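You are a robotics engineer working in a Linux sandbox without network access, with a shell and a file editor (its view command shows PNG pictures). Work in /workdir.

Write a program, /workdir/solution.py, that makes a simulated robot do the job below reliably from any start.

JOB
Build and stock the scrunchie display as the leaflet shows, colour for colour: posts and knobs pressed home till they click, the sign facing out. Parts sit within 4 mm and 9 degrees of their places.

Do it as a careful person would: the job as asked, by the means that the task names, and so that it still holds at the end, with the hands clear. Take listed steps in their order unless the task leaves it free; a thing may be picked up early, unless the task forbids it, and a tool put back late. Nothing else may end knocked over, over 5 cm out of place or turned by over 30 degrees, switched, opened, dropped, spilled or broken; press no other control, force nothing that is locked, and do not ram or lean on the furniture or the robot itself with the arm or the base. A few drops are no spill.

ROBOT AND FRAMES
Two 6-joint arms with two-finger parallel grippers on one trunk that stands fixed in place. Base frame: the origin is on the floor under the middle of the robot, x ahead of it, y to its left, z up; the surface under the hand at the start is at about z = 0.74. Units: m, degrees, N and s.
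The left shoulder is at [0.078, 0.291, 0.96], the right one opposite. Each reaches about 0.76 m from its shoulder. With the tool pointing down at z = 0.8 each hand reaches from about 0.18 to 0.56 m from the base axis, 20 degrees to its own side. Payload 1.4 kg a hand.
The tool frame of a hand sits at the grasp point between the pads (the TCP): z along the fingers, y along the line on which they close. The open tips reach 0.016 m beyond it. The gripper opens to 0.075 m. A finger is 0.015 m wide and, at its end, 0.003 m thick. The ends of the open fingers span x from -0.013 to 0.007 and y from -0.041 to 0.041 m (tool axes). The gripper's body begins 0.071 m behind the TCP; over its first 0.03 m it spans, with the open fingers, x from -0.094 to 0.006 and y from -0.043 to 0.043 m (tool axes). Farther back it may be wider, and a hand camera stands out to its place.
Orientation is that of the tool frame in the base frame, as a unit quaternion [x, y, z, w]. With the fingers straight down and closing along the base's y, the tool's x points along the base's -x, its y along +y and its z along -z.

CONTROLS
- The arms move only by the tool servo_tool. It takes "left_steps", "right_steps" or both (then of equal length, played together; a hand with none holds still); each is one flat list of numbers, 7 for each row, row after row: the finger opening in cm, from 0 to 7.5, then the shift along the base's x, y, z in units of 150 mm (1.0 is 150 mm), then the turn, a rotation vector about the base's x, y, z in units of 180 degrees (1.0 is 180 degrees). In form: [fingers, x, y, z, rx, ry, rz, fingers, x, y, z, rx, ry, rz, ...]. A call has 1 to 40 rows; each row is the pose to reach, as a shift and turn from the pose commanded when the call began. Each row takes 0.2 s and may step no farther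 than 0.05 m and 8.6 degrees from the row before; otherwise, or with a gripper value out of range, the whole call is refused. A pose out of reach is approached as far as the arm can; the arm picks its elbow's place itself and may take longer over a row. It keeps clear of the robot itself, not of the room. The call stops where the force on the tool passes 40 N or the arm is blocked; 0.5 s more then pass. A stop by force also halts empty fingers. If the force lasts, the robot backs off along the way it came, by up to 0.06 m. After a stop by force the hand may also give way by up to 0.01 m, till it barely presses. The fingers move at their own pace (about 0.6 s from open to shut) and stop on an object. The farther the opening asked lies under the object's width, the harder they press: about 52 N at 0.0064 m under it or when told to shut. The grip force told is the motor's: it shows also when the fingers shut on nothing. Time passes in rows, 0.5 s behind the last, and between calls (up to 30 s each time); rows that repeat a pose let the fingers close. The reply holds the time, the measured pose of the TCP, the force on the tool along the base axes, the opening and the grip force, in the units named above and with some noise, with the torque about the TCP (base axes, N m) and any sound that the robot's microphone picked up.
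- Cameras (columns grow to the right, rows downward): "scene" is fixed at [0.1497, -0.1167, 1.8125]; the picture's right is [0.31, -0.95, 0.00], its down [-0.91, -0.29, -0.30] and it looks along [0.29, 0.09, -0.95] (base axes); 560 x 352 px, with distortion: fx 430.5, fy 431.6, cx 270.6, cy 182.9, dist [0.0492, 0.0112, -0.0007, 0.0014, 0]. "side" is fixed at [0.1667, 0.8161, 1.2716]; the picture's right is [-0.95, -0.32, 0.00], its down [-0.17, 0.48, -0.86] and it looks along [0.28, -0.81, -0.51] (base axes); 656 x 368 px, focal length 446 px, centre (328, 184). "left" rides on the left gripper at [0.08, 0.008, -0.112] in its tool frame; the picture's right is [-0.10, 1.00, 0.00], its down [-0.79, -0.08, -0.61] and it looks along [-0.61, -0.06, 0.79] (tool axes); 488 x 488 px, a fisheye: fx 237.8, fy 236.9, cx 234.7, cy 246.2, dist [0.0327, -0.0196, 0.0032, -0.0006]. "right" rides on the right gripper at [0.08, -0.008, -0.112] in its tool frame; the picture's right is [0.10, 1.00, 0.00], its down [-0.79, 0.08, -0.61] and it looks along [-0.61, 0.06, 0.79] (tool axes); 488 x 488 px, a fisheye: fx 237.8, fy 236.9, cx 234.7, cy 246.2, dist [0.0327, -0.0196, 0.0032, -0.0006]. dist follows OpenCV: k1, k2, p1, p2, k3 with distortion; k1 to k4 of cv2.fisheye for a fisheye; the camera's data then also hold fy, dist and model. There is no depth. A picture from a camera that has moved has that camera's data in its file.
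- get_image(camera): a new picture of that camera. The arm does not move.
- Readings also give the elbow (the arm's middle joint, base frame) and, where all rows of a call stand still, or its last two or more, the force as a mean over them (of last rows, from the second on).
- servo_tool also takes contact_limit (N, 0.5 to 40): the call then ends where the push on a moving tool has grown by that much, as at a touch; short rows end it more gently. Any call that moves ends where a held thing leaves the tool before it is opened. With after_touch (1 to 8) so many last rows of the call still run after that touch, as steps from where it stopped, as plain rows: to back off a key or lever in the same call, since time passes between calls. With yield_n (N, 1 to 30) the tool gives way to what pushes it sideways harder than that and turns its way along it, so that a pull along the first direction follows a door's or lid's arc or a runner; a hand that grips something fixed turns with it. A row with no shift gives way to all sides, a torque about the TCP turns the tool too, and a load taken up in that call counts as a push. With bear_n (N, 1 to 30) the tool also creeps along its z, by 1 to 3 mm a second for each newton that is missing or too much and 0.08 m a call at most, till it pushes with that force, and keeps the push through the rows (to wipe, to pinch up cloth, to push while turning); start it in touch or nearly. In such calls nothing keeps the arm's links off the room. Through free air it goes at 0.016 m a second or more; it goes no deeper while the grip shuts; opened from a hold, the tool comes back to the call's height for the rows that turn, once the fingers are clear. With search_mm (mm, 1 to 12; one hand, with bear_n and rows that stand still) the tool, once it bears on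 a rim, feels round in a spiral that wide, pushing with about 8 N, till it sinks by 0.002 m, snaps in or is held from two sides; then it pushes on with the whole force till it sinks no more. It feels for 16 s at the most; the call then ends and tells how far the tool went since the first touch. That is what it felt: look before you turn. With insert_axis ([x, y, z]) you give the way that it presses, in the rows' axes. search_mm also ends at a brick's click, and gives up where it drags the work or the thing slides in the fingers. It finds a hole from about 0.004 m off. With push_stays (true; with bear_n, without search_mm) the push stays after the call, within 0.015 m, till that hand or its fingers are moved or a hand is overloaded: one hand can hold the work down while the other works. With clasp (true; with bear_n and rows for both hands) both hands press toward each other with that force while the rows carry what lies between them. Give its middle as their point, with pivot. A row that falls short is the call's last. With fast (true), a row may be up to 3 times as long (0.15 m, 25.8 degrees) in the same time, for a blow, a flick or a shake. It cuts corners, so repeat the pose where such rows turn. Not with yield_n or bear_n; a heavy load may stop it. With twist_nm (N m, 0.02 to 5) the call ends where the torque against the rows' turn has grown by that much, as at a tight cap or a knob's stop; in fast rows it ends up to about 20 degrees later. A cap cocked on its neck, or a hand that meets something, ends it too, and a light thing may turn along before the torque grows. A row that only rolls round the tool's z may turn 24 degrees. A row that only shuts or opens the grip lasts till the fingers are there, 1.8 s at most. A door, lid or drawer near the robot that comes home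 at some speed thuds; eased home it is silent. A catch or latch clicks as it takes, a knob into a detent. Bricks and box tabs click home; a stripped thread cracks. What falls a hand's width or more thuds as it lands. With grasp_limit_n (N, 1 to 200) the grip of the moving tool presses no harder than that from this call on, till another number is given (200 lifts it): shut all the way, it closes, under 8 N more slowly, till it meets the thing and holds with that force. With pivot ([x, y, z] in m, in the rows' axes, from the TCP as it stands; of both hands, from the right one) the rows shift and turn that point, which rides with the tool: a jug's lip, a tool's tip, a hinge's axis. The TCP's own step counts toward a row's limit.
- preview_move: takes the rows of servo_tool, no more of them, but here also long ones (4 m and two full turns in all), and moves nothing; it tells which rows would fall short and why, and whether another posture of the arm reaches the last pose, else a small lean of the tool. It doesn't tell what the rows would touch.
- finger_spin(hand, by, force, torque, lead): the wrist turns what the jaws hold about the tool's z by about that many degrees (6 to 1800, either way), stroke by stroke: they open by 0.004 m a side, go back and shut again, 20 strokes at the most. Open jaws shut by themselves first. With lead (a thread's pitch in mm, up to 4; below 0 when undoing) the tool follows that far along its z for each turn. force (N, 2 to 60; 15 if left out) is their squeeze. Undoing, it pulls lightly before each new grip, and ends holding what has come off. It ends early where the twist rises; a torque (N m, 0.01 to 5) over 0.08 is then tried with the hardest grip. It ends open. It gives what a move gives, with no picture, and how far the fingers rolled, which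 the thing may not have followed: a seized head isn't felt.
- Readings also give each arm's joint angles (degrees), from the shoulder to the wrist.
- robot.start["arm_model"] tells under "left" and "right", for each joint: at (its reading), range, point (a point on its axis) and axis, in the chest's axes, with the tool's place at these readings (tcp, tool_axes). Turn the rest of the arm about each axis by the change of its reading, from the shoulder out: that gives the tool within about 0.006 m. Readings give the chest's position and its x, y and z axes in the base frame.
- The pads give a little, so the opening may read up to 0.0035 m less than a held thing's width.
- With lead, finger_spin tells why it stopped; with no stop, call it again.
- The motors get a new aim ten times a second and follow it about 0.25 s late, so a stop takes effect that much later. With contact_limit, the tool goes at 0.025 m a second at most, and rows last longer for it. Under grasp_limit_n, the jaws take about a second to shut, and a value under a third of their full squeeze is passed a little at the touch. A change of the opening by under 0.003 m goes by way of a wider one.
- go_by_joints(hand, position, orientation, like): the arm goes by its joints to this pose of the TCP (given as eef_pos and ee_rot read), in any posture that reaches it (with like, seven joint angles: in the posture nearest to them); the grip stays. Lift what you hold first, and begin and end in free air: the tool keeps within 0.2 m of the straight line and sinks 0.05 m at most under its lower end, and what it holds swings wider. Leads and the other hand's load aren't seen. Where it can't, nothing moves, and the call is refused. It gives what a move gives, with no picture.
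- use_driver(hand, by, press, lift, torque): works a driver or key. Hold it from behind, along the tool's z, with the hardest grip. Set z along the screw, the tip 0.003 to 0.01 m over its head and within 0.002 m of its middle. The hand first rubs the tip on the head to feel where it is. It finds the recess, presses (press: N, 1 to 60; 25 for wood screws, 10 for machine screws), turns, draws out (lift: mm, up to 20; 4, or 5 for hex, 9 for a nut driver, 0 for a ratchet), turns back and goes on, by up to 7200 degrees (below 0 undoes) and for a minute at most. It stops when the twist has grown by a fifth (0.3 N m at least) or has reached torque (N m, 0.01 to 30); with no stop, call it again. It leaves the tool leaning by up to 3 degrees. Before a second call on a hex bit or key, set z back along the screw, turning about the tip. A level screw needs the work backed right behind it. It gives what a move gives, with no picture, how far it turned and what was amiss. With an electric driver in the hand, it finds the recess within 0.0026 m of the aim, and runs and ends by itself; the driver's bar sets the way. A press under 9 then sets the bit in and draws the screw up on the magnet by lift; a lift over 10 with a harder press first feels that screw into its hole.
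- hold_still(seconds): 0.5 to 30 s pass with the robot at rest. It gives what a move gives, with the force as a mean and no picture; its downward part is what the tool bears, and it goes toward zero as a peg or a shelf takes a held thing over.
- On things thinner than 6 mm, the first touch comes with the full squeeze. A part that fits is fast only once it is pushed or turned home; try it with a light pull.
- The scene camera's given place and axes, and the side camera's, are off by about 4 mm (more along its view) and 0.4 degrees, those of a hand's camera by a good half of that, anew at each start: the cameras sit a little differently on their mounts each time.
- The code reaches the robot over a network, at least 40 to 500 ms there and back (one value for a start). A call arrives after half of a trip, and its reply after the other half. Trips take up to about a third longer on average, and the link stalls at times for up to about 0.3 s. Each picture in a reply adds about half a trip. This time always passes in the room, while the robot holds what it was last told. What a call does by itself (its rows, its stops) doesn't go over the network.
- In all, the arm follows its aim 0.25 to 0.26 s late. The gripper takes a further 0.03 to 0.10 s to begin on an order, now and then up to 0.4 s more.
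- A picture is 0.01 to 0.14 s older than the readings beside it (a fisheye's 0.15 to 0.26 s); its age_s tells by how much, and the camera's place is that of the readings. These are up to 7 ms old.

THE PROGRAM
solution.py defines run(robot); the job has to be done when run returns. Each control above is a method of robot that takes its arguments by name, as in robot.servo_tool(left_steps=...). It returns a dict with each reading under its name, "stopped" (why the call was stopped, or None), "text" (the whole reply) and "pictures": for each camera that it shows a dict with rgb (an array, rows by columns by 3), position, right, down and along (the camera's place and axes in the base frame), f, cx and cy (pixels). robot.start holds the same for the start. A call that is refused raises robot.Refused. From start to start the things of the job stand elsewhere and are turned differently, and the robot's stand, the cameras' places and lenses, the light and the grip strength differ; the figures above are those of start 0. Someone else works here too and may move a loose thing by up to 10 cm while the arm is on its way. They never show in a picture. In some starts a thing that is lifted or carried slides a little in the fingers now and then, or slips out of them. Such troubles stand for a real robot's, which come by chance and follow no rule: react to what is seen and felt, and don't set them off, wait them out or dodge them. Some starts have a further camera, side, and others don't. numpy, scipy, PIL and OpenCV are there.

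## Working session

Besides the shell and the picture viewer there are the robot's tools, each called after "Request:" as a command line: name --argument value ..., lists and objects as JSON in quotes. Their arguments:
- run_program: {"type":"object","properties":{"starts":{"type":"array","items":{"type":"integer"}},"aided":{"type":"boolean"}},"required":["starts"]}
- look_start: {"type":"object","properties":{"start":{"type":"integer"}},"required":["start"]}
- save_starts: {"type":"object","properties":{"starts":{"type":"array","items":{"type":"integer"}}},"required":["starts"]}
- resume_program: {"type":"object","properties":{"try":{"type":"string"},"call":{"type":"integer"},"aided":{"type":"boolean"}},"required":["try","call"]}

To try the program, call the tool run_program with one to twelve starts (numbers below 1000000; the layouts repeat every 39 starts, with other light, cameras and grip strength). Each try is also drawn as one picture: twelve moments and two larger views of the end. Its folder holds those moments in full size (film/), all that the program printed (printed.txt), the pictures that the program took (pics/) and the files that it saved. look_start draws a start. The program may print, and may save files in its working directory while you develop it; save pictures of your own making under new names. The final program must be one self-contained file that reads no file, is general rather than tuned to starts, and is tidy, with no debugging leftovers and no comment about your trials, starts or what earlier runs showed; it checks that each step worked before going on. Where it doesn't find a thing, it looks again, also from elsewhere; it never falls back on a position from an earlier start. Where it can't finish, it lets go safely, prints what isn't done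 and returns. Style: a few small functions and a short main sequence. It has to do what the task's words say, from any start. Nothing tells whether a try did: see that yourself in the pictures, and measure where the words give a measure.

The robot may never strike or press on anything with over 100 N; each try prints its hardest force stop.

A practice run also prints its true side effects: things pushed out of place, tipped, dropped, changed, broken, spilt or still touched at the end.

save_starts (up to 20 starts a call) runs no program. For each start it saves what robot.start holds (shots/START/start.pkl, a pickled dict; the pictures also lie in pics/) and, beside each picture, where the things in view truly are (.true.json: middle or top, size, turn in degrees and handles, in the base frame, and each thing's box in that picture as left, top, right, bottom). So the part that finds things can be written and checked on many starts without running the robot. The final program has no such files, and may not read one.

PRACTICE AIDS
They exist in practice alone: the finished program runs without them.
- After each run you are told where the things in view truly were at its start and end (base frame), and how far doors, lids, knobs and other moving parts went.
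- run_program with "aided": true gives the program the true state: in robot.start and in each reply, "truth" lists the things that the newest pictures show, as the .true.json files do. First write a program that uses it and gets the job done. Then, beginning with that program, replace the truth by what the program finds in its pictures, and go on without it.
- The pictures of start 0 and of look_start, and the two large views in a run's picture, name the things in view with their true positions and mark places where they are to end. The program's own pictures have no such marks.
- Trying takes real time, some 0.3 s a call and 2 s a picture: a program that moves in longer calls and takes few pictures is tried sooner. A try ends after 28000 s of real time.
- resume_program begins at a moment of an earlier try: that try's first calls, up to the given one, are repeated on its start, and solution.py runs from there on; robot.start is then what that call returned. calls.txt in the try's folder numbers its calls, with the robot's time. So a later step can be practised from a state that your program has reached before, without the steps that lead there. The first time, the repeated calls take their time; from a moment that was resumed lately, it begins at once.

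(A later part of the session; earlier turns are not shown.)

View /workdir/tmp/a.png

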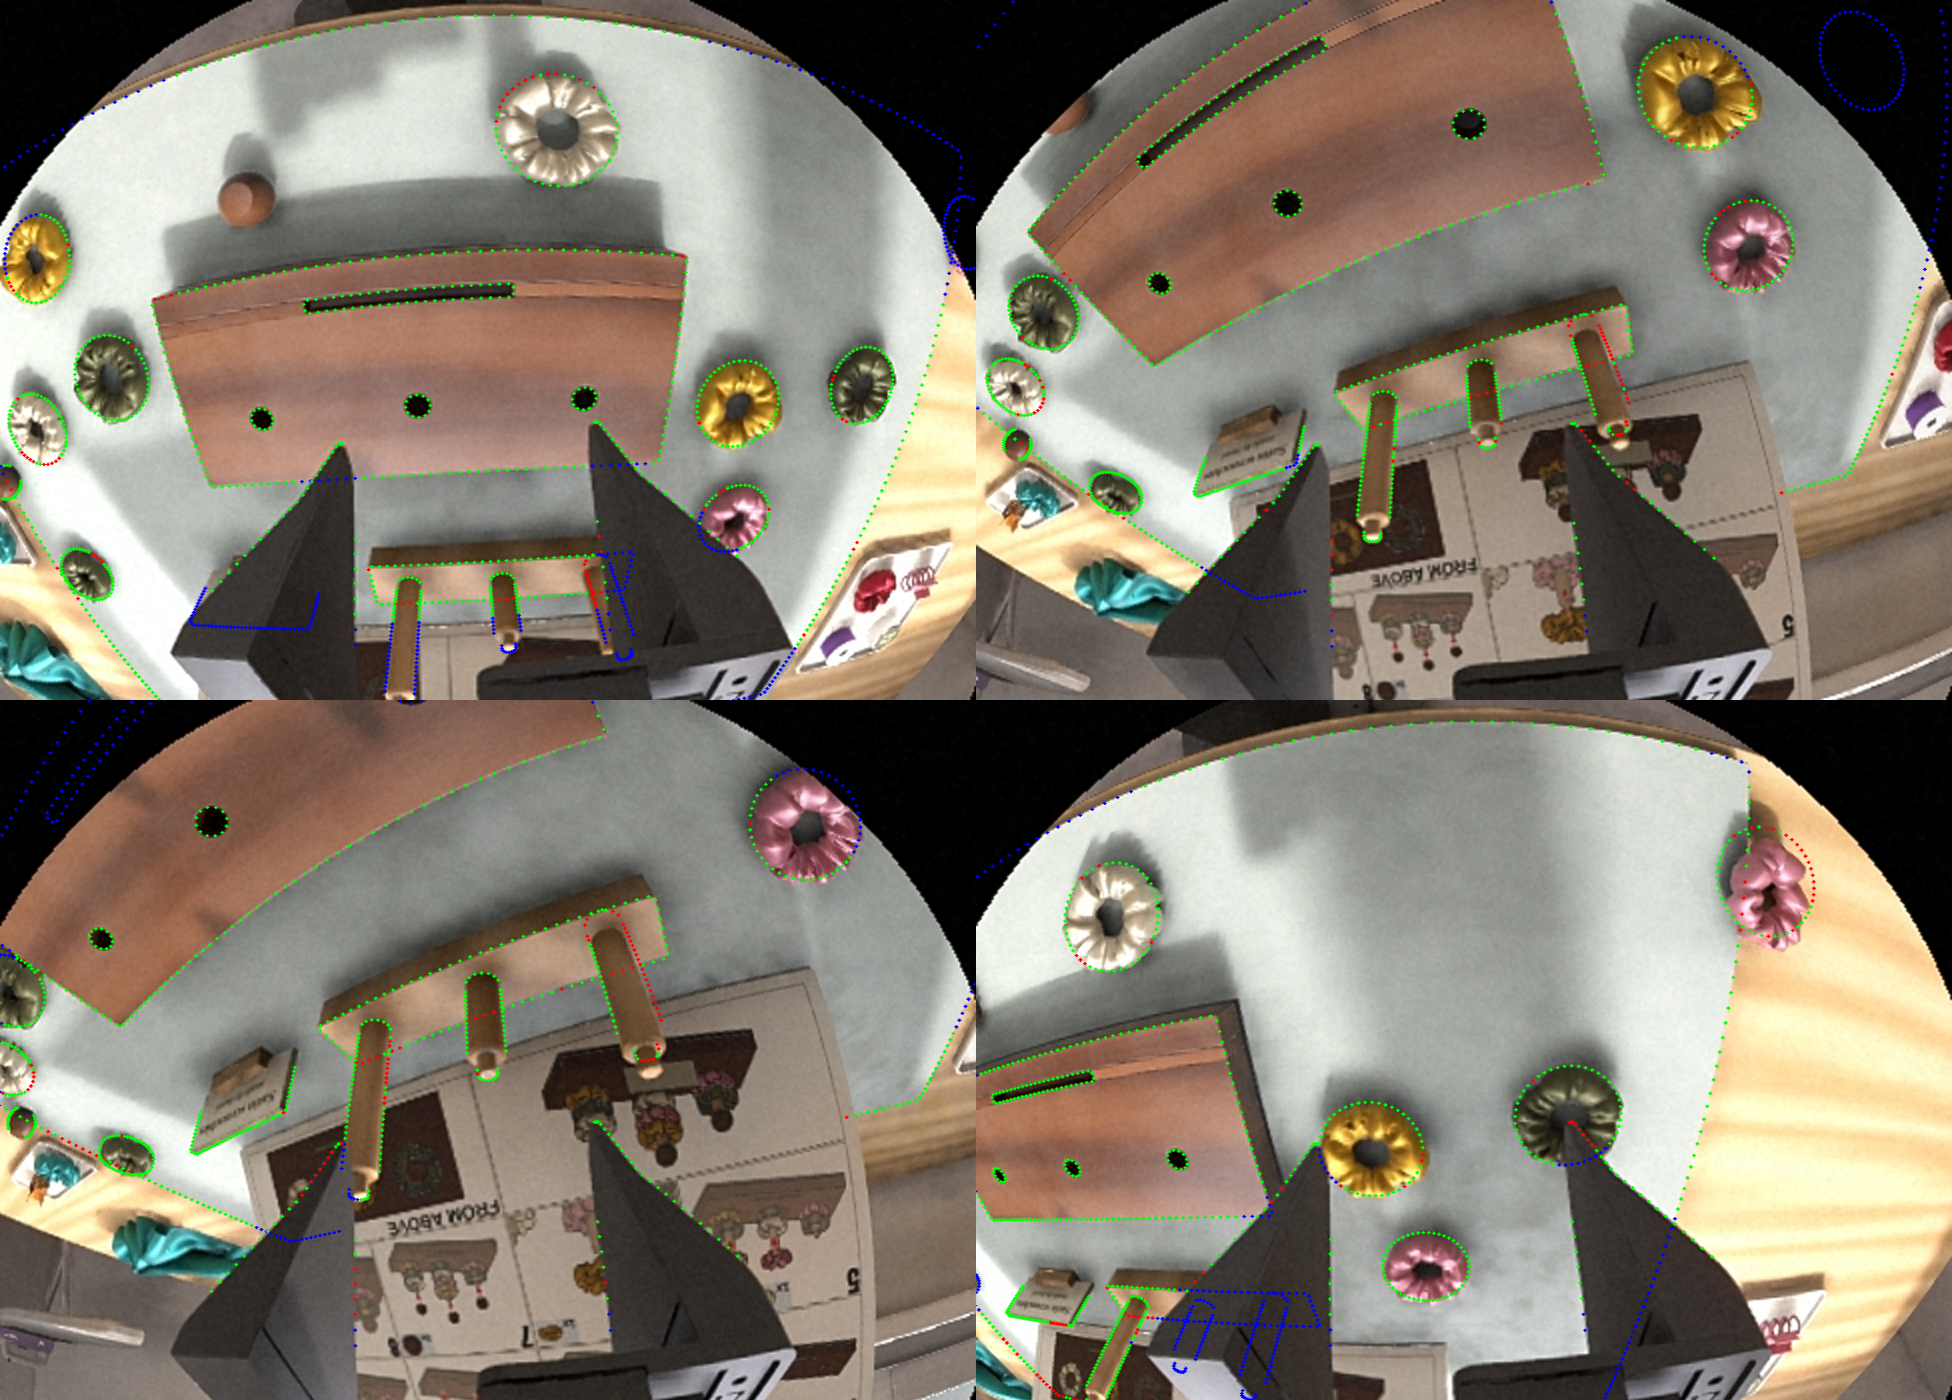

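```bash
cd /workdir; ls; ls src dev runs; wc -l src/* dev/*.py; cat src/a_geom.py
```

```text
dev
pics
runs
shots
solution.py
src
start0
tmp
dev:
__pycache__
basic.py
build.py
dbg.py
edge0.py
geo.py
kin.py
leaf.py
lib.py
t1.py
t2.py
t3.py
t4.py
t5.py

runs:
003_start28
004_start28
005_start7

src:
a_geom.py
b_vision.py
c_world.py
  144 src/a_geom.py
  176 src/b_vision.py
  181 src/c_world.py
   22 dev/basic.py
    3 dev/build.py
   32 dev/dbg.py
   92 dev/edge0.py
   37 dev/geo.py
   35 dev/kin.py
   10 dev/leaf.py
  501 dev/lib.py
   13 dev/t1.py
   12 dev/t2.py
   29 dev/t3.py
   52 dev/t4.py
   20 dev/t5.py
 1359 total
import cv2
import numpy as np
from scipy.ndimage import gaussian_filter1d
from scipy.spatial.transform import Rotation

HANDS = {"left": 1, "right": -1}
X, Y, Z = np.eye(3)

# Measures of the parts (m). Every thing has its own frame, with z up when it stands as it should.
TABLE_Z, MAT_Z, PLINTH_Z = 0.740, 0.752, 0.780
MAT_HALF = np.array([0.29, 0.361, 0.006])
PLINTH_HALF = np.array([0.125, 0.055, 0.014])
HOLE_X = {"short": -0.08, "tall": 0.0, "medium": 0.08}
HOLE_Y, HOLE_R = 0.016, 0.006
SLOT_Y, SLOT_HALF = -0.0373, np.array([0.046, 0.003, 0.0])
RACK_HALF = np.array([0.085, 0.018, 0.01])
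SIGN_HALF = np.array([0.045, 0.0025, 0.0225])
POST_LENGTH = {"short": 0.072, "medium": 0.0915, "tall": 0.111}
POST_R, TENON_R, TENON, PEG_R, PEG = 0.008, 0.0057, 0.018, 0.004, 0.009
RING_R, RING_TUBE = 0.0267, 0.009
KNOB_R, KNOB_HALF = 0.0135, 0.012


# ---------------------------------------------------------------- poses and cameras

def unit(v):
    return v / (np.linalg.norm(v, axis=-1, keepdims=True) + 1e-12)


def turn(axis, degrees):
    """Rotation matrices about an axis, for one angle or an array of them."""
    angle = np.radians(np.asarray(degrees, float))[..., None, None]
    k = np.cross(np.eye(3), axis)
    return np.eye(3) + np.sin(angle) * k + (1 - np.cos(angle)) * (k @ k)


def pose(position=(0, 0, 0), rotation=np.eye(3)):
    """4 x 4 poses; position and rotation may be stacks."""
    position = np.asarray(position, float)
    out = np.zeros(np.broadcast_shapes(position.shape[:-1], rotation.shape[:-2]) + (4, 4))
    out[..., :3, :3], out[..., :3, 3], out[..., 3, 3] = rotation, position, 1
    return out


def place(frame, points):
    return np.asarray(points, float) @ np.swapaxes(frame[..., :3, :3], -1, -2) + (
        frame[..., None, :3, 3] if frame.ndim > 2 else frame[:3, 3])


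def inverse(frame):
    return np.linalg.inv(frame)


def nudged(frame, twist):
    """The pose shifted by twist[:3] and turned about its own origin by twist[3:], in the outer axes."""
    return pose(frame[:3, 3] + twist[:3], Rotation.from_rotvec(twist[3:]).as_matrix() @ frame[:3, :3])


def twist_between(a, b):
    return np.r_[b[:3, 3] - a[:3, 3], Rotation.from_matrix(b[:3, :3] @ a[:3, :3].T).as_rotvec()]


def shifted(frame, shift):
    return pose(shift) @ frame


def camera_pose(picture):
    axes = np.array([picture["right"], picture["down"], picture["along"]], float).T
    return pose(picture["position"], Rotation.from_matrix(axes).as_matrix())


def project(picture, camera, points):
    """Pixels of points, for a picture taken from the pose camera."""
    x, y, z = np.moveaxis((points - camera[:3, 3]) @ camera[:3, :3], -1, 0)
    k = picture.get("dist", np.zeros(5))
    if picture.get("model") == "fisheye":
        r = np.hypot(x, y) + 1e-12
        angle = np.minimum(np.arctan2(r, z), 1.7)
        scale = angle * np.polyval([k[3], k[2], k[1], k[0], 1], angle ** 2) / r
        u, v = x * scale, y * scale
    else:
        x, y = x / np.maximum(z, 1e-3), y / np.maximum(z, 1e-3)
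        r2 = np.minimum(x * x + y * y, 1.5)
        scale = np.polyval([k[4], k[1], k[0], 1], r2)
        u = x * scale + 2 * k[2] * x * y + k[3] * (r2 + 2 * x * x)
        v = y * scale + 2 * k[3] * x * y + k[2] * (r2 + 2 * y * y)
    return np.stack([picture["f"] * u + picture["cx"], picture.get("fy", picture["f"]) * v + picture["cy"]], -1)


def sample(image, pixels, outside=0):
    pixels = np.clip(pixels, -9, 9999).astype(np.float32)
    return cv2.remap(image, pixels[..., 0], pixels[..., 1], cv2.INTER_LINEAR, borderValue=outside)


# ---------------------------------------------------------------- the arms' kinematics

UPPER_ARM, FOREARM, ELBOW_BEND = 0.264, 0.2523, 13.76
WRIST_LINK, TCP_FROM_WRIST = 0.074, np.array([0.044, 0.0, 0.1663])
JOINT_LOW = np.array([-148, -88, ELBOW_BEND, -88, 2, -118])
JOINT_HIGH = np.array([173, 118, 175, 88, 178, 118])


def arm_base(hand):
    return np.array([0.06, 0.3 * HANDS[hand], 0.96])


def forward(hand, joints):
    """Tool poses for joint angles (degrees), with a point on each joint's axis and that axis."""
    side = HANDS[hand]
    chain = [(0 * X, -side * Z, 0), (0.02 * X, Y, 0), (UPPER_ARM * Z, Y, ELBOW_BEND), (FOREARM * Z, Y, -ELBOW_BEND),
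             (WRIST_LINK * Z, -side * X, 90), (0 * X, -side * Z, 0)]
    frame, points, axes = pose(arm_base(hand)), [], []
    for k, (link, axis, zero) in enumerate(chain):
        frame = frame @ pose(link, turn(axis, joints[..., k] - zero))
        points.append(frame[..., :3, 3])
        axes.append(frame[..., :3, :3] @ axis)
    return frame @ pose(TCP_FROM_WRIST), np.stack(points, -2), np.stack(axes, -2)


def joints_for(hand, tool):
    """Joint angles for tool poses, and the degrees to spare at the tightest joint (negative: out of reach)."""
    side, rotation = HANDS[hand], tool[..., :3, :3]
    wrist = tool[..., :3, 3] - rotation @ TCP_FROM_WRIST - arm_base(hand)
    heading = np.degrees(np.arctan2(wrist[..., 1], wrist[..., 0]))
    local = turn(Z, -heading) @ rotation
    pitch = np.arctan2(local[..., 0, 2], local[..., 2, 2]) % (2 * np.pi)
    lean = np.degrees(np.arcsin(np.clip(-local[..., 1, 2], -1, 1)))
    roll = np.degrees(np.arctan2(local[..., 1, 0], local[..., 1, 1]))
    out = np.hypot(wrist[..., 0], wrist[..., 1]) - 0.02 - WRIST_LINK * np.sin(pitch)
    up = wrist[..., 2] - WRIST_LINK * np.cos(pitch)
    cosine = (out ** 2 + up ** 2 - UPPER_ARM ** 2 - FOREARM ** 2) / (2 * UPPER_ARM * FOREARM)
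    bend = np.arccos(np.clip(cosine, -1, 1))
    shoulder = np.degrees(np.arctan2(out, up) - np.arctan2(FOREARM * np.sin(bend), UPPER_ARM + FOREARM * np.cos(bend)))
    elbow = np.degrees(bend) + ELBOW_BEND
    joints = np.stack([-side * heading, shoulder, elbow, np.degrees(pitch) - shoulder - elbow,
                       90 - side * lean, -side * roll], -1)
    spare = np.minimum(joints - JOINT_LOW, JOINT_HIGH - joints)
    spare[..., 2] = np.minimum(spare[..., 2] * 0.5 - 6 - 50 * np.maximum(cosine - 1, 0), JOINT_HIGH[2] - elbow)
    return joints, spare.min(-1)


def tool_rotation(yaw, tilt):
    """Fingers down, leaning forward by tilt, with the camera behind them when looking along yaw."""
    return turn(Z, yaw) @ turn(Y, 180 - np.asarray(tilt, float))
```

```bash
cd /workdir; cat src/b_vision.py; cat src/c_world.py
```

```text
# ---------------------------------------------------------------- outlines of the things

# How the logarithm of R, G and B changes from the inside of an edge to its outside.
ANY, BRIGHTER, WARMER = np.zeros(3), np.ones(3) / 3, np.array([3.0, -1.8, -1.2])
FINGER_FRONT = np.array([[0.0076, 0.0018, 0.0121], [0.0076, 0.0064, -0.0141], [0.0076, 0.0204, -0.0477]])
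FINGER_BACK = np.array([[-0.0179, 0, 0], [-0.038, 0, -0.032]])
FINGER_ROOT = np.array([[0.007, 0.027, -0.062], [0.007, -0.002, -0.062], [-0.005, 0, 0.016]])


def edge(points, along, outward, cue, slack=0.0):
    """Rows of: point, direction along the edge, outward direction, colour cue, looseness of the model."""
    return np.hstack([np.broadcast_to(part, (len(points), np.size(part) if np.ndim(part) < 2 else 3))
                      for part in (points, along, outward, cue, slack)])


def line(a, b, outward, cue, step, slack=0.0):
    count = max(1, round(np.linalg.norm(b - a) / step))
    return edge(a + (np.arange(count)[:, None] + 0.5) / count * (b - a), unit(b - a), outward, cue, slack)


def spokes(count):
    return turn(Z, np.arange(count) * 360 / count) @ X


def rectangle(centre, half, step, cue_for):
    """The four sides of a level rectangle; cue_for(a point of a side, its outward direction) gives the cue."""
    sides = [(centre + out * half, np.cross(Z, out) * half, out) for out in (X, -X, Y, -Y)]
    return [line(mid - arm, mid + arm, out, cue_for(mid, out), step) for mid, arm, out in sides]


def mat_outline(eye):
    rows = np.vstack(rectangle(0 * Z, MAT_HALF, 0.008, lambda mid, out: WARMER))
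    rows[:, 2] = np.where(np.sum((eye - rows[:, :3]) * rows[:, 6:9], 1) > 0, -1, 1) * MAT_HALF[2]
    return [rows[(rows[:, 6] < 0.5) | (abs(rows[:, 1]) > 0.27)]]


def block_outline(half, eye):
    """The top of a wooden block: warmer than the mat behind it, brighter than its own sides."""
    return rectangle(half * Z, half, 0.005, lambda mid, out: -BRIGHTER if (eye - mid) @ out > 0 else -WARMER)


def plinth_outline(eye, open_holes, open_slot):
    top, ring = PLINTH_HALF * Z, spokes(12)
    rows = block_outline(PLINTH_HALF, eye)
    rows += [edge(top + [HOLE_X[name], HOLE_Y, 0] + HOLE_R * ring, np.cross(Z, ring), ring, BRIGHTER)
             for name in open_holes]
    return rows + rectangle(top + SLOT_Y * Y, SLOT_HALF, 0.004, lambda mid, out: BRIGHTER) * open_slot


def rod_outline(low, high, radius, eye, step):
    across = unit(np.cross(Z, eye))
    return [line(low * Z + out * radius, high * Z + out * radius, out, ANY, step) for out in (across, -across)]


def rim_outline(height, radius, eye, end):
    """The half of a rod's upper (end 1) or lower (end -1) rim that shows against the background."""
    ring = spokes(16)
    ring = ring[ring @ unit(eye * [1, 1, 0]) * end * np.sign(eye[2] - height) < -0.3]
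    return [edge(height * Z + radius * ring, np.cross(Z, ring), ring, ANY, 0.0003)]


def post_outline(length, eye, free_tenon):
    """A post's origin is the middle of the shoulder above its tenon."""
    top = length - TENON
    rows = rod_outline(0.002, top - PEG - 0.002, POST_R, eye, 0.003) + rod_outline(top - 0.004, top, PEG_R, eye, 0.002)
    rows += rim_outline(top - 0.0005, PEG_R, eye, 1) + rim_outline(0, POST_R, eye, -1)
    if free_tenon:
        rows += rod_outline(-TENON + 0.002, -0.006, TENON_R, eye, 0.002) + rim_outline(-TENON + 0.001, TENON_R, eye, -1)
    return rows


def ring_outline(eye):
    ring = spokes(48)
    core, along = ring * (RING_R - RING_TUBE), np.cross(Z, ring)
    out = unit(np.cross(along, eye - core))
    out *= np.sign(np.sum(out * ring, 1))[:, None]
    return [edge(core + RING_TUBE * out, along, out, ANY, 0.0011)]


def knob_outline(eye):
    view = unit(eye)
    side = unit(np.cross(view, X + 0.01 * Y))
    out = spokes(40)[:, :2] @ [side, np.cross(view, side)]
    points = KNOB_R * (out + view * KNOB_R / np.linalg.norm(eye))
    return [edge(points, np.cross(view, out), out, ANY, 0.0002)[abs(points[:, 2]) < KNOB_HALF - 0.002]]


def sign_outline(eye, sunk):
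    """The edges between a face that shows and one that does not; sunk is how much of the foot is hidden."""
    rows = []
    for a, b in ((X, Y), (X, Z), (Y, Z)):
        arm = np.cross(a, b) * SIGN_HALF
        for face, other in [(i * a, j * b) for i in (1, -1) for j in (1, -1)]:
            mid = (face + other) * SIGN_HALF
            if ((eye - mid) @ face > 0) != ((eye - mid) @ other > 0):
                rows.append(line(mid - arm, mid + arm, face + other, ANY, 0.003))
    return [part[part[:, 2] >= sunk - SIGN_HALF[2]] for part in rows]


def finger_outline(opening):
    rows = []
    for side in (1, -1):
        tip, knee, hip = (FINGER_FRONT + Y * opening / 2) * [1, side, 1]
        back = (FINGER_BACK + Y * opening / 2) * [1, side, 1]
        rows += [line(tip, knee, side * Y, BRIGHTER, 0.003), line(knee, hip, side * Y, BRIGHTER, 0.003),
                 line(*back, -side * Y, BRIGHTER, 0.005), line(tip - side * 0.0015 * Y, tip, X + Z, BRIGHTER, 0.0005)]
    return rows


# ---------------------------------------------------------------- matching outlines with a picture

def find_edges(picture, hidden, pixels, normals, cues, reach):
    """Colour steps along the normal of each pixel: their distances from it, and how well each fits the cue (0 to 1)."""
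    steps = np.arange(-reach - 3, reach + 4)
    rays = pixels[:, None] + steps[:, None] * normals[:, None]
    across, rgb = normals[:, None, ::-1] * [1, -1], picture["rgb"].astype(np.float32)
    colour = sum(sample(rgb, rays + k * across) for k in (-1, 0, 1)) / 3
    size = np.linalg.norm(gaussian_filter1d(colour, 0.8, axis=1, order=1), axis=2)
    slope = gaussian_filter1d(np.log(colour + 12), 1.0, axis=1, order=1)
    grey = slope.mean(2)
    fit = np.where(cues.any(1)[:, None], np.einsum("nsc,nc->ns", slope, cues),
                   np.hypot(0.6 * grey, 2.5 * np.linalg.norm(slope - grey[..., None], axis=2)))
    before, here, after = size[:, :-2], size[:, 1:-1], size[:, 2:]
    distance = steps[1:-1] + 0.5 * (before - after) / np.minimum(before - 2 * here + after, -1e-6)
    clear = cv2.dilate(sample(hidden, rays, 1), np.ones((1, 5)))[:, 1:-1] == 0
    peak = (here > before) & (here >= after) & clear
    return np.where(peak, distance, 0), np.clip((fit[:, 1:-1] - 0.02) / 0.08, 0, 1) * peak, clear[:, reach + 2]


def settle(jacobian, covariance, distance, strength, floor, step, narrowing):
    """Pairs edge points with colour steps, from the prior's range down to the pixel.
    Returns the evidence (vector and information matrix) and how well each point is matched."""
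    leeway = narrowing * np.sqrt(np.sum(jacobian @ covariance * jacobian, 1))
    for share in (1.2, 0.9, 0.7, 0.5, 0.35, 0.25, 0.17, 0.12, 0.08, 0.04, 0, 0):
        sigma = np.hypot(share * leeway, floor)
        near = strength * np.exp(-0.5 * ((distance - (jacobian @ step)[:, None]) / sigma[:, None]) ** 2)
        total = near.sum(1)
        support = total / (total + 0.15)
        target, weight = np.sum(near * distance, 1) / (total + 1e-9), support / (2.5 * sigma ** 2)
        evidence, information = jacobian.T @ (weight * target), jacobian.T @ (jacobian * weight[:, None])
        step = np.linalg.solve(np.eye(len(step)) + covariance @ information, covariance @ evidence)
    return evidence, information, support


class Belief:
    """One Gaussian over named blocks of unknowns."""

    def __init__(self):
        self.index, self.mean, self.covariance = {}, np.zeros(0), np.zeros((0, 0))

    def __getitem__(self, name):
        return self.mean[self.index[name]]

    def restart(self, name, sd):
        if name not in self.index:
            self.index[name] = len(self.mean) + np.arange(len(sd))
            self.mean, self.covariance = np.pad(self.mean, (0, len(sd))), np.pad(self.covariance, (0, len(sd)))
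        rows = self.index[name]
        self.mean[rows] = self.covariance[rows] = self.covariance[:, rows] = 0
        self.loosen(name, sd)

    def loosen(self, name, sd):
        """sd: a deviation for each unknown, or a matrix whose rows are independent ways to be off."""
        ways = np.diag(sd) if np.ndim(sd) == 1 else sd
        self.covariance[np.ix_(self.index[name], self.index[name])] += ways.T @ ways

    def gain(self, rows, information):
        prior = self.covariance[np.ix_(rows, rows)]
        return self.covariance[:, rows] @ np.linalg.inv(np.eye(len(rows)) + information @ prior)


def spread(shift, lift=0.0, spin=0.0, tip=0.0):
    """Deviations of a pose: level shift and lift (m), spin about z and tip (degrees)."""
    return np.r_[shift, shift, lift, np.radians([tip, tip, spin])]


# ---------------------------------------------------------------- what the robot knows

class Thing:
    """A part or fixture. Its pose is counted from the tool of the hand that holds it, else from the base."""

    def __init__(self, kind, frame, label=None):
        self.kind, self.frame, self.label = kind, frame, label
        self.hand, self.fitted, self.support = None, False, 0.0


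class World:
    """The poses of the things and the errors of the arms and cameras, estimated together from the pictures."""

    def __init__(self, robot):
        self.robot, self.reading, self.things, self.belief = robot, robot.start, [], Belief()
        self.play = {hand: np.zeros(6) for hand in HANDS}
        self.belief.restart("scene", np.r_[[0.005] * 3, np.radians([0.5] * 3)])
        for hand in HANDS:
            self.belief.restart(hand, np.r_[np.radians([0.4, 1, 1.5, 3, 2.5, 3.5, 1.5, 1.5, 3] + [0.25] * 6),
                                            [0.003] * 3, np.radians([1] * 3)])
            self.belief.restart((hand, "mount"), [0.0022] * 3)
            self.belief.restart((hand, "wobble"), np.zeros(6))

    def call(self, control, **arguments):
        before = {hand: self.joints(hand) for hand in HANDS}
        reply = getattr(self.robot, control)(**arguments)
        if "left_eef_pos" in reply:
            self.reading = reply
            for hand in HANDS:
                self.play[hand] = self.play_after(hand, self.joints(hand) - before[hand])
        return reply

    def play_after(self, hand, change):
        """On which side of its backlash each joint rests (-1 to 1) after a change of the angles."""
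        return np.clip(self.play[hand] + np.sign(change) * np.maximum(abs(change) - 0.1, 0) / 0.2, -1, 1)

    def joints(self, hand):
        return np.delete(self.reading[hand + "_joint angles"], 2)

    def opening(self, hand):
        return self.reading[hand + "_width"]

    def read_tool(self, hand):
        return pose(self.reading[hand + "_eef_pos"], Rotation.from_quat(self.reading[hand + "_ee_rot"]).as_matrix())

    @staticmethod
    def error_terms(hand, joints, play):
        """How zero errors, sag, backlash and a tool offset each move the tool away from where it is read."""
        tool, points, axes = forward(hand, joints)
        levers = tool[:3, 3] - points
        jacobian = np.vstack([np.cross(axes, levers).T, axes.T])
        return np.hstack([jacobian, jacobian[:, 1:4] * np.hypot(*levers[1:4, :2].T), jacobian * play,
                          np.kron(np.eye(2), tool[:3, :3])])

    def error(self, hand, joints):
        terms = self.error_terms(hand, joints, self.play_after(hand, joints - self.joints(hand)))
        return terms @ self.belief[hand] + self.belief[hand, "wobble"]

    def tool(self, hand):
        """Where the tool truly is."""
        return nudged(self.read_tool(hand), self.error(hand, self.joints(hand)))

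    def add(self, kind, frame, sd, label=None):
        thing = Thing(kind, frame, label)
        self.things.append(thing)
        self.put(thing, frame, sd)
        return thing

    def put(self, thing, frame, sd, hand=None):
        thing.frame, thing.hand = frame, hand
        self.belief.restart(thing, np.zeros(6))
        self.belief.loosen(thing, sd)

    def own_pose(self, thing):
        return nudged(thing.frame, self.belief[thing])

    def where(self, thing):
        return self.tool(thing.hand) @ self.own_pose(thing) if thing.hand else self.own_pose(thing)

    def all(self, kind, label=None):
        return [thing for thing in self.things if thing.kind == kind and label in (None, thing.label)]

    def one(self, kind, label=None):
        return self.all(kind, label)[0]

    def outline(self, thing, eye):
        if thing.kind == "plinth":
            filled = [post.label for post in self.all("post") if post.fitted]
            return plinth_outline(eye, [name for name in HOLE_X if name not in filled],
                                  not any(sign.fitted for sign in self.all("sign")))
        if thing.kind == "post":
            return post_outline(POST_LENGTH[thing.label], eye, bool(thing.hand))
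        if thing.kind == "sign":
            return sign_outline(eye, 0 if thing.hand else 0.012)
        if thing.kind == "rack":
            return block_outline(RACK_HALF, eye)
        return {"mat": mat_outline, "ring": ring_outline, "knob": knob_outline}[thing.kind](eye)

    def camera(self, name, picture):
        """Where the camera truly stood for this picture, which must be from the present moment."""
        if name not in HANDS:
            return nudged(camera_pose(picture), self.belief[name])
        mount = inverse(self.read_tool(name)) @ camera_pose(picture)
        return self.tool(name) @ shifted(mount, self.belief[name, "mount"])

    def hidden(self, name, picture, with_fingers=True):
        """The pixels outside the lens's circle or behind the hand."""
        mask = np.zeros(picture["rgb"].shape[:2], np.float32)
        if name in HANDS:
            rows, columns = np.indices(mask.shape)
            mask[np.hypot(columns - picture["cx"], rows - picture["cy"]) > 1.09 * picture["f"]] = 1
            camera, half = inverse(self.tool(name)) @ self.camera(name, picture), self.opening(name) / 2
            finger = np.vstack([FINGER_FRONT, FINGER_BACK, FINGER_ROOT]) + half * Y
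            shapes = [np.array([[x, y, z] for x, z in ((0.007, -0.06), (-0.01, -0.16), (-0.09, -0.08))
                                for y in (-half - 0.025, half + 0.025)])]
            for shape in shapes + [finger, finger * [1, -1, 1]] * with_fingers:
                cv2.fillConvexPoly(mask, cv2.convexHull(project(picture, camera, shape).round().astype(np.int32)), 1)
        return cv2.dilate(mask, np.ones((3, 3)))

    def edge_terms(self, name, picture, thing):
        """For a thing's edge points (thing None: the fingers): pixels, normals, model rows and, for each block
        of unknowns, how it moves the points along their normals."""
        camera = self.camera(name, picture)
        frame = self.where(thing) if thing else self.tool(name)
        rows = np.vstack(self.outline(thing, place(inverse(frame), camera[:3, 3])) if thing
                         else finger_outline(self.opening(name)))
        points = place(frame, rows[:, :3])
        pixels = project(picture, camera, points)
        slopes = np.stack([project(picture, camera, points + 1e-5 * axis) - pixels for axis in (X, Y, Z)], 1) / 1e-5
        along, outward = (np.einsum("ni,nij->nj", rows[:, k:k + 3] @ frame[:3, :3].T, slopes) for k in (3, 6))
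        normals = unit(along[:, ::-1] * [1, -1])
        normals *= np.sign(np.sum(normals * outward, 1))[:, None]
        pull = np.einsum("nij,nj->ni", slopes, normals)

        def about(origin):
            return np.hstack([pull, np.cross(points - origin[:3, 3], pull)])

        terms = {}
        if name in HANDS:
            tool = self.tool(name)
            terms[name, "mount"] = -pull @ tool[:3, :3]
            if thing and thing.hand:
                terms[thing] = about(frame) @ np.kron(np.eye(2), tool[:3, :3])
            elif thing:
                terms.update({thing: about(frame), (name, "wobble"): -about(tool),
                              name: -about(tool) @ self.error_terms(name, self.joints(name), self.play[name])})
        else:
            terms.update({thing: about(frame), name: -about(camera)})
        return pixels, normals, rows[:, 9:12], np.hypot(0.7, rows[:, 12] * np.linalg.norm(pull, axis=1)), terms

    def match(self, name, picture, things):
        """Updates all the estimates from one picture of these things (None among them: the fingers)."""
        belief, start, masks = self.belief, self.belief.mean.copy(), {}
        for narrowing in (1.0, 0.06):
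            parts = [self.edge_terms(name, picture, thing) for thing in things]
            columns = np.unique(np.concatenate([belief.index[key] for part in parts for key in part[4]]))
            prior = belief.covariance[np.ix_(columns, columns)]
            found = []
            for thing, (pixels, normals, cues, floor, terms) in zip(things, parts):
                jacobian = np.zeros((len(pixels), len(belief.mean)))
                for key, block in terms.items():
                    jacobian[:, belief.index[key]] = block
                if bool(thing) not in masks:
                    masks[bool(thing)] = self.hidden(name, picture, bool(thing))
                distance, strength, clear = find_edges(picture, masks[bool(thing)], pixels, normals, cues, 30)
                done = jacobian @ (belief.mean - start)
                found.append((jacobian[:, columns], distance + done[:, None], strength, floor, clear))
            jacobian, distance, strength, floor, clear = map(np.concatenate, zip(*found))
            evidence, information, support = settle(jacobian, prior, distance, strength, floor,
                                                (belief.mean - start)[columns], narrowing)
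            gain = belief.gain(columns, information)
            belief.mean = start + gain @ evidence
        belief.covariance = belief.covariance - gain @ information @ belief.covariance[columns]
        belief.covariance = (belief.covariance + belief.covariance.T) / 2
        cuts = np.cumsum([len(part[0]) for part in parts])[:-1]
        for thing, share, shows in zip(things, np.split(support, cuts), np.split(clear, cuts)):
            if thing:
                thing.support = share[shows].sum() / max(shows.sum(), 0.25 * len(shows))
        return parts, support, clear
```

```bash
cd /workdir; cat dev/geo.py dev/basic.py dev/dbg.py dev/t5.py dev/build.py; cat solution.py
```

```text
import numpy as np, cv2, json, glob, pickle
from scipy.spatial.transform import Rotation as Rot
np.set_printoptions(precision=4,suppress=True,linewidth=170)
def camR(p): return np.array([p['right'],p['down'],p['along']],float).T
def proj_cam(p,X):
    X=np.asarray(X,float); x,y,z=X[...,0],X[...,1],X[...,2]
    fy=p.get('fy',p['f']); d=p.get('dist')
    if p.get('model')=='fisheye':
        r=np.hypot(x,y)+1e-12; t=np.arctan2(r,z); t2=t*t
        s=t*(1+t2*(d[0]+t2*(d[1]+t2*(d[2]+t2*d[3]))))/r
        u,v=x*s,y*s
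    else:
        u,v=x/z,y/z
        if d is not None:
            r2=u*u+v*v; k=1+r2*(d[0]+r2*(d[1]+r2*d[4]))
            u,v=u*k+2*d[2]*u*v+d[3]*(r2+2*u*u), v*k+d[2]*(r2+2*v*v)+2*d[3]*u*v
    return np.stack([p['f']*u+p['cx'],fy*v+p['cy']],-1)
def proj(p,X): return proj_cam(p,(np.asarray(X,float)-p['position'])@camR(p))
def truth(s):
    T={}
    for f in glob.glob(f'/workdir/shots/{s}/pics/*.true.json'):
        for t in json.load(open(f))['things']: T[(t['name'],tuple(t['centre']))]=t
    return list(T.values())
def start(s): return pickle.load(open(f'/workdir/shots/{s}/start.pkl','rb'))
def warp(p,o,ex,ey,w,h):
    g=np.asarray(o)+np.arange(w)[None,:,None]*np.asarray(ex)+np.arange(h)[:,None,None]*np.asarray(ey)
    uv=proj(p,g).astype(np.float32)
    return cv2.remap(p['rgb'],uv[...,0],uv[...,1],cv2.INTER_CUBIC)
def save(n,im): cv2.imwrite('/workdir/tmp/'+n+'.png',np.ascontiguousarray(im[...,::-1]) if im.ndim==3 else im)
def loadpic(f):
    p=json.load(open(f[:-4]+'.json'))
    for k in('position','right','down','along'): p[k]=np.array(p[k])
    p['rgb']=cv2.imread(f)[...,::-1].copy(); return p
def grid(ims,n):
    ims=list(ims)
    while len(ims)%n: ims.append(np.zeros_like(ims[0]))
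    return np.vstack([np.hstack(ims[i:i+n]) for i in range(0,len(ims),n)])
import numpy as np, pickle, os, sys, time
from scipy.spatial.transform import Rotation as Rot
LOG=[]
def tool(yaw, tilt=0, roll=0):
    return (Rot.from_euler('z',yaw,degrees=True)*Rot.from_euler('y',180-tilt,degrees=True)*Rot.from_euler('z',roll,degrees=True))
class B:
    def __init__(s,robot): s.r=robot; s.last=robot.start; s.w={'left':7.5,'right':7.5}
    def call(s,name,**k):
        t=time.time(); o=getattr(s.r,name)(**k)
        LOG.append((name,k,{a:(b if a!='pictures' else {c:{x:y for x,y in p.items() if x!='rgb'} for c,p in b.items()}) for a,b in o.items()}))
        if 'left_eef_pos' in o: s.last=o
        print(name,'real',round(time.time()-t,2),list(o.get('pictures',{})),o.get('stopped'))
        return o
    def pose(s,h): return np.array(s.last[h+'_eef_pos']),Rot.from_quat(s.last[h+'_ee_rot'])
    def move(s,h,p,R,**k):
        p0,R0=s.pose(h); d=np.array(p)-p0; rv=(R*R0.inv()).as_rotvec()
        n=int(max(2,np.ceil(np.linalg.norm(d)/0.03),np.ceil(np.degrees(np.linalg.norm(rv))/6)))
        rows=[]
        for f in list(np.arange(1,n+1)/n)+[1,1]: rows+=[s.w[h],*(d*f/0.15),*(rv*f/np.pi)]
        o=s.call('servo_tool',**{h+'_steps':[float(x) for x in rows]},**k)
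        p1,R1=s.pose(h); print('  err',np.round((p1-p)*1000,1),np.round(np.degrees((R1*R.inv()).as_rotvec()),2),o[h+'_ft_force'],o[h+'_joint angles'])
        return o
from lib import *
import geo, pickle, glob, json
def from_truth(w,T,noise=0.0,rng=np.random.default_rng(0)):
    g=lambda n:[t for t in T if t['name']==n]
    sp=np.array(g('short post')[0]['centre']); u=unit((sp-g('name sign')[0]['centre'])*[1,1,0]); R=np.array([[u[1],-u[0],0],u,Z]).T
    nz=lambda:rng.normal(size=3)*[noise,noise,0]
    w.add('mat',pose(sp*[1,1,0]+R@[-0.025,-0.039,0.746]+nz(),R),spread(max(noise,0.001),0,0.5))
    t=g('display plinth')[0]; w.add('plinth',pose(t['centre']+nz(),turn(Z,t['yaw'])),spread(max(noise,0.001),0,1.5))
    w.add('rack',pose(sp*[1,1,0]+[0,0,0.762]+nz(),R@turn(Z,-90)),spread(max(noise,0.001),0,1.5))
    for t in T:
        c=np.array(t['centre'])+nz(); n=t['name']; s=spread(max(noise,0.001))
        if 'scrunchie' in n: w.add('ring',pose(c),s,n.split()[0])
        if n=='post knob': w.add('knob',pose(c),s)
        if n=='name sign': w.add('sign',pose(c,R@turn(Z,-90)),spread(max(noise,0.001),0,1.5))
        if n.endswith(' post'): w.add('post',pose([c[0],c[1],0.772]),s,n.split()[0])
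def overlay(w,name,pic,things,z=2):
    im=cv2.resize(pic['rgb'],None,fx=z,fy=z,interpolation=cv2.INTER_CUBIC); mask=w.hidden(name,pic)
    for t in things:
        px,n,cues,floor,_=w.edge_terms(name,pic,t); d,s,clear=find_edges(pic,w.hidden(name,pic,bool(t)),px,n,cues,4)
        ok=(s*np.exp(-0.5*(d/floor[:,None])**2)).sum(1)>0.15
        for u,o,c in zip(px,ok,clear):
            if abs(u).max()<2000: cv2.circle(im,(int((u[0]+.5)*z*8-4),int((u[1]+.5)*z*8-4)),9,(0,255,0) if o else (255,0,0) if c else (0,0,255),-1,cv2.LINE_AA,3)
    return im
class Replay:
    def __init__(s,d,st):
        s.start=geo.start(st); s.log=pickle.load(open(d+'/log.pkl','rb')); s.fs=sorted(glob.glob(d+'/pics/*.png')); s.fs=[f for f in s.fs if '/000_' not in f]; s.k=0
    def events(s):
        for n,k,o in s.log:
            if n=='get_image': o=dict(o,pictures={k['camera']:geo.loadpic(s.fs[s.k])}); s.k+=1
            s.o=o; yield n,k,o
    def __getattr__(s,n): return lambda **k:s.o
def fmt(tw): return str(np.round(tw[:3]*1000,1))+str(np.round(np.degrees(tw[3:]),2))
from dbg import *
import time
for h in HANDS:
    q=np.random.uniform(JOINT_LOW+15,JOINT_HIGH-5,(2000,6)); q[:,1]=abs(q[:,1])*.6; q[:,0]*=.5; T=forward(h,q)[0]; j,sp=joints_for(h,T); print(np.mean(abs(j-q).max(1)<1e-6))
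r=Replay('../runs/004_start28',28); w=World(r); from_truth(w,geo.truth(28),0.005); ims=[]
print(fmt(twist_between(forward('left',w.joints('left'))[0],w.read_tool('left'))))
def see(name,pic,things):
    if name in HANDS: w.belief.restart((name,'wobble'),np.r_[[0.0008]*3,np.radians([0.2]*3)])
    t0=time.time(); a=w.tool(name) if name in HANDS else None
    w.match(name,pic,things)
    if a is not None: print('innov',fmt(twist_between(a,w.tool(name))),'wob',fmt(w.belief[name,'wobble']),round(time.time()-t0,2),' '.join(f'{t.kind[:2]}{t.support:.2f}' for t in things if t))
see('scene',r.start['pictures']['scene'],[w.one('mat'),w.one('plinth')])
see('left',r.start['pictures']['left'],[None,w.one('mat'),w.one('plinth')])
for n,k,o in r.events():
    w.call(n,**k)
    if n=='get_image':
        pic=o['pictures']['left']; see('left',pic,w.things); ims.append(overlay(w,'left',pic,w.things+[None])[:700])
for t in w.things: print(t.kind,t.label,w.where(t)[:3,3],np.degrees(np.arctan2(w.where(t)[1,0],w.where(t)[0,0])).round(2))
print(np.degrees(w.belief['left'][:15]).round(2),w.belief['left'][15:18],np.degrees(w.belief['left'][18:]),w.belief['left','mount'])
geo.save('a',geo.grid([ims[i] for i in(3,4,5,7)],2))
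import glob
def source(): return ''.join(open(f).read() for f in sorted(glob.glob('/workdir/src/?_*.py')))
if __name__=='__main__': open('/workdir/dev/lib.py','w').write(source())
import sys; sys.path.insert(0,'/workdir/dev')
from basic import *
def run(robot):
    b=B(robot)
    b.move('right',[0.25,-0.42,0.98],tool(-20))
    b.move('left',[0.33,0.22,0.83],tool(0))
    for w in (7.5,5.0,2.5,0):
        b.w['left']=w; o=b.call('servo_tool',left_steps=[w,0,0,0,0,0,0]*3); print(o['left_width'],o['left_finger_force'],o['time'])
        b.call('get_image',camera='left')
    b.w['left']=7.5
    b.move('left',[0.33,0.22,0.88],tool(0))
    b.move('right',[0.33,-0.05,0.85],tool(0))
    b.call('get_image',camera='right'); b.call('get_image',camera='left')
    b.move('right',[0.33,-0.2,0.9],tool(0)); b.move('right',[0.33,0.0,0.85],tool(85))
    b.call('get_image',camera='right')
    b.move('right',[0.25,-0.42,0.98],tool(-20))
    b.move('left',[0.45,0.10,0.90],tool(-20,20))
    def step(d,n=1,hold=1):
        p0,R0=b.pose('left'); rows=[]
        for f in list(np.arange(1,n+1)/n)+[1]*hold: rows+=[7.5,*(np.array(d)*f/150),0,0,0]
        o=b.call('servo_tool',left_steps=[float(x) for x in rows]); p1,R1=b.pose('left')
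        print('   step',d,np.round((p1-p0)*1000,1),np.round(np.degrees((R1*R0.inv()).as_rotvec()),2),o.get('left_mean force'),o['left_ft_force'],o['left_torque'],o['left_joint angles'],o['time'])
    step([0,0,0])
    for ax in range(3):
        for v in (2,2,2,2,-2,-2,-2,-2,-2,-2,4):
            d=[0,0,0]; d[ax]=v; step(d)
    pickle.dump(LOG,open('log.pkl','wb'))
```

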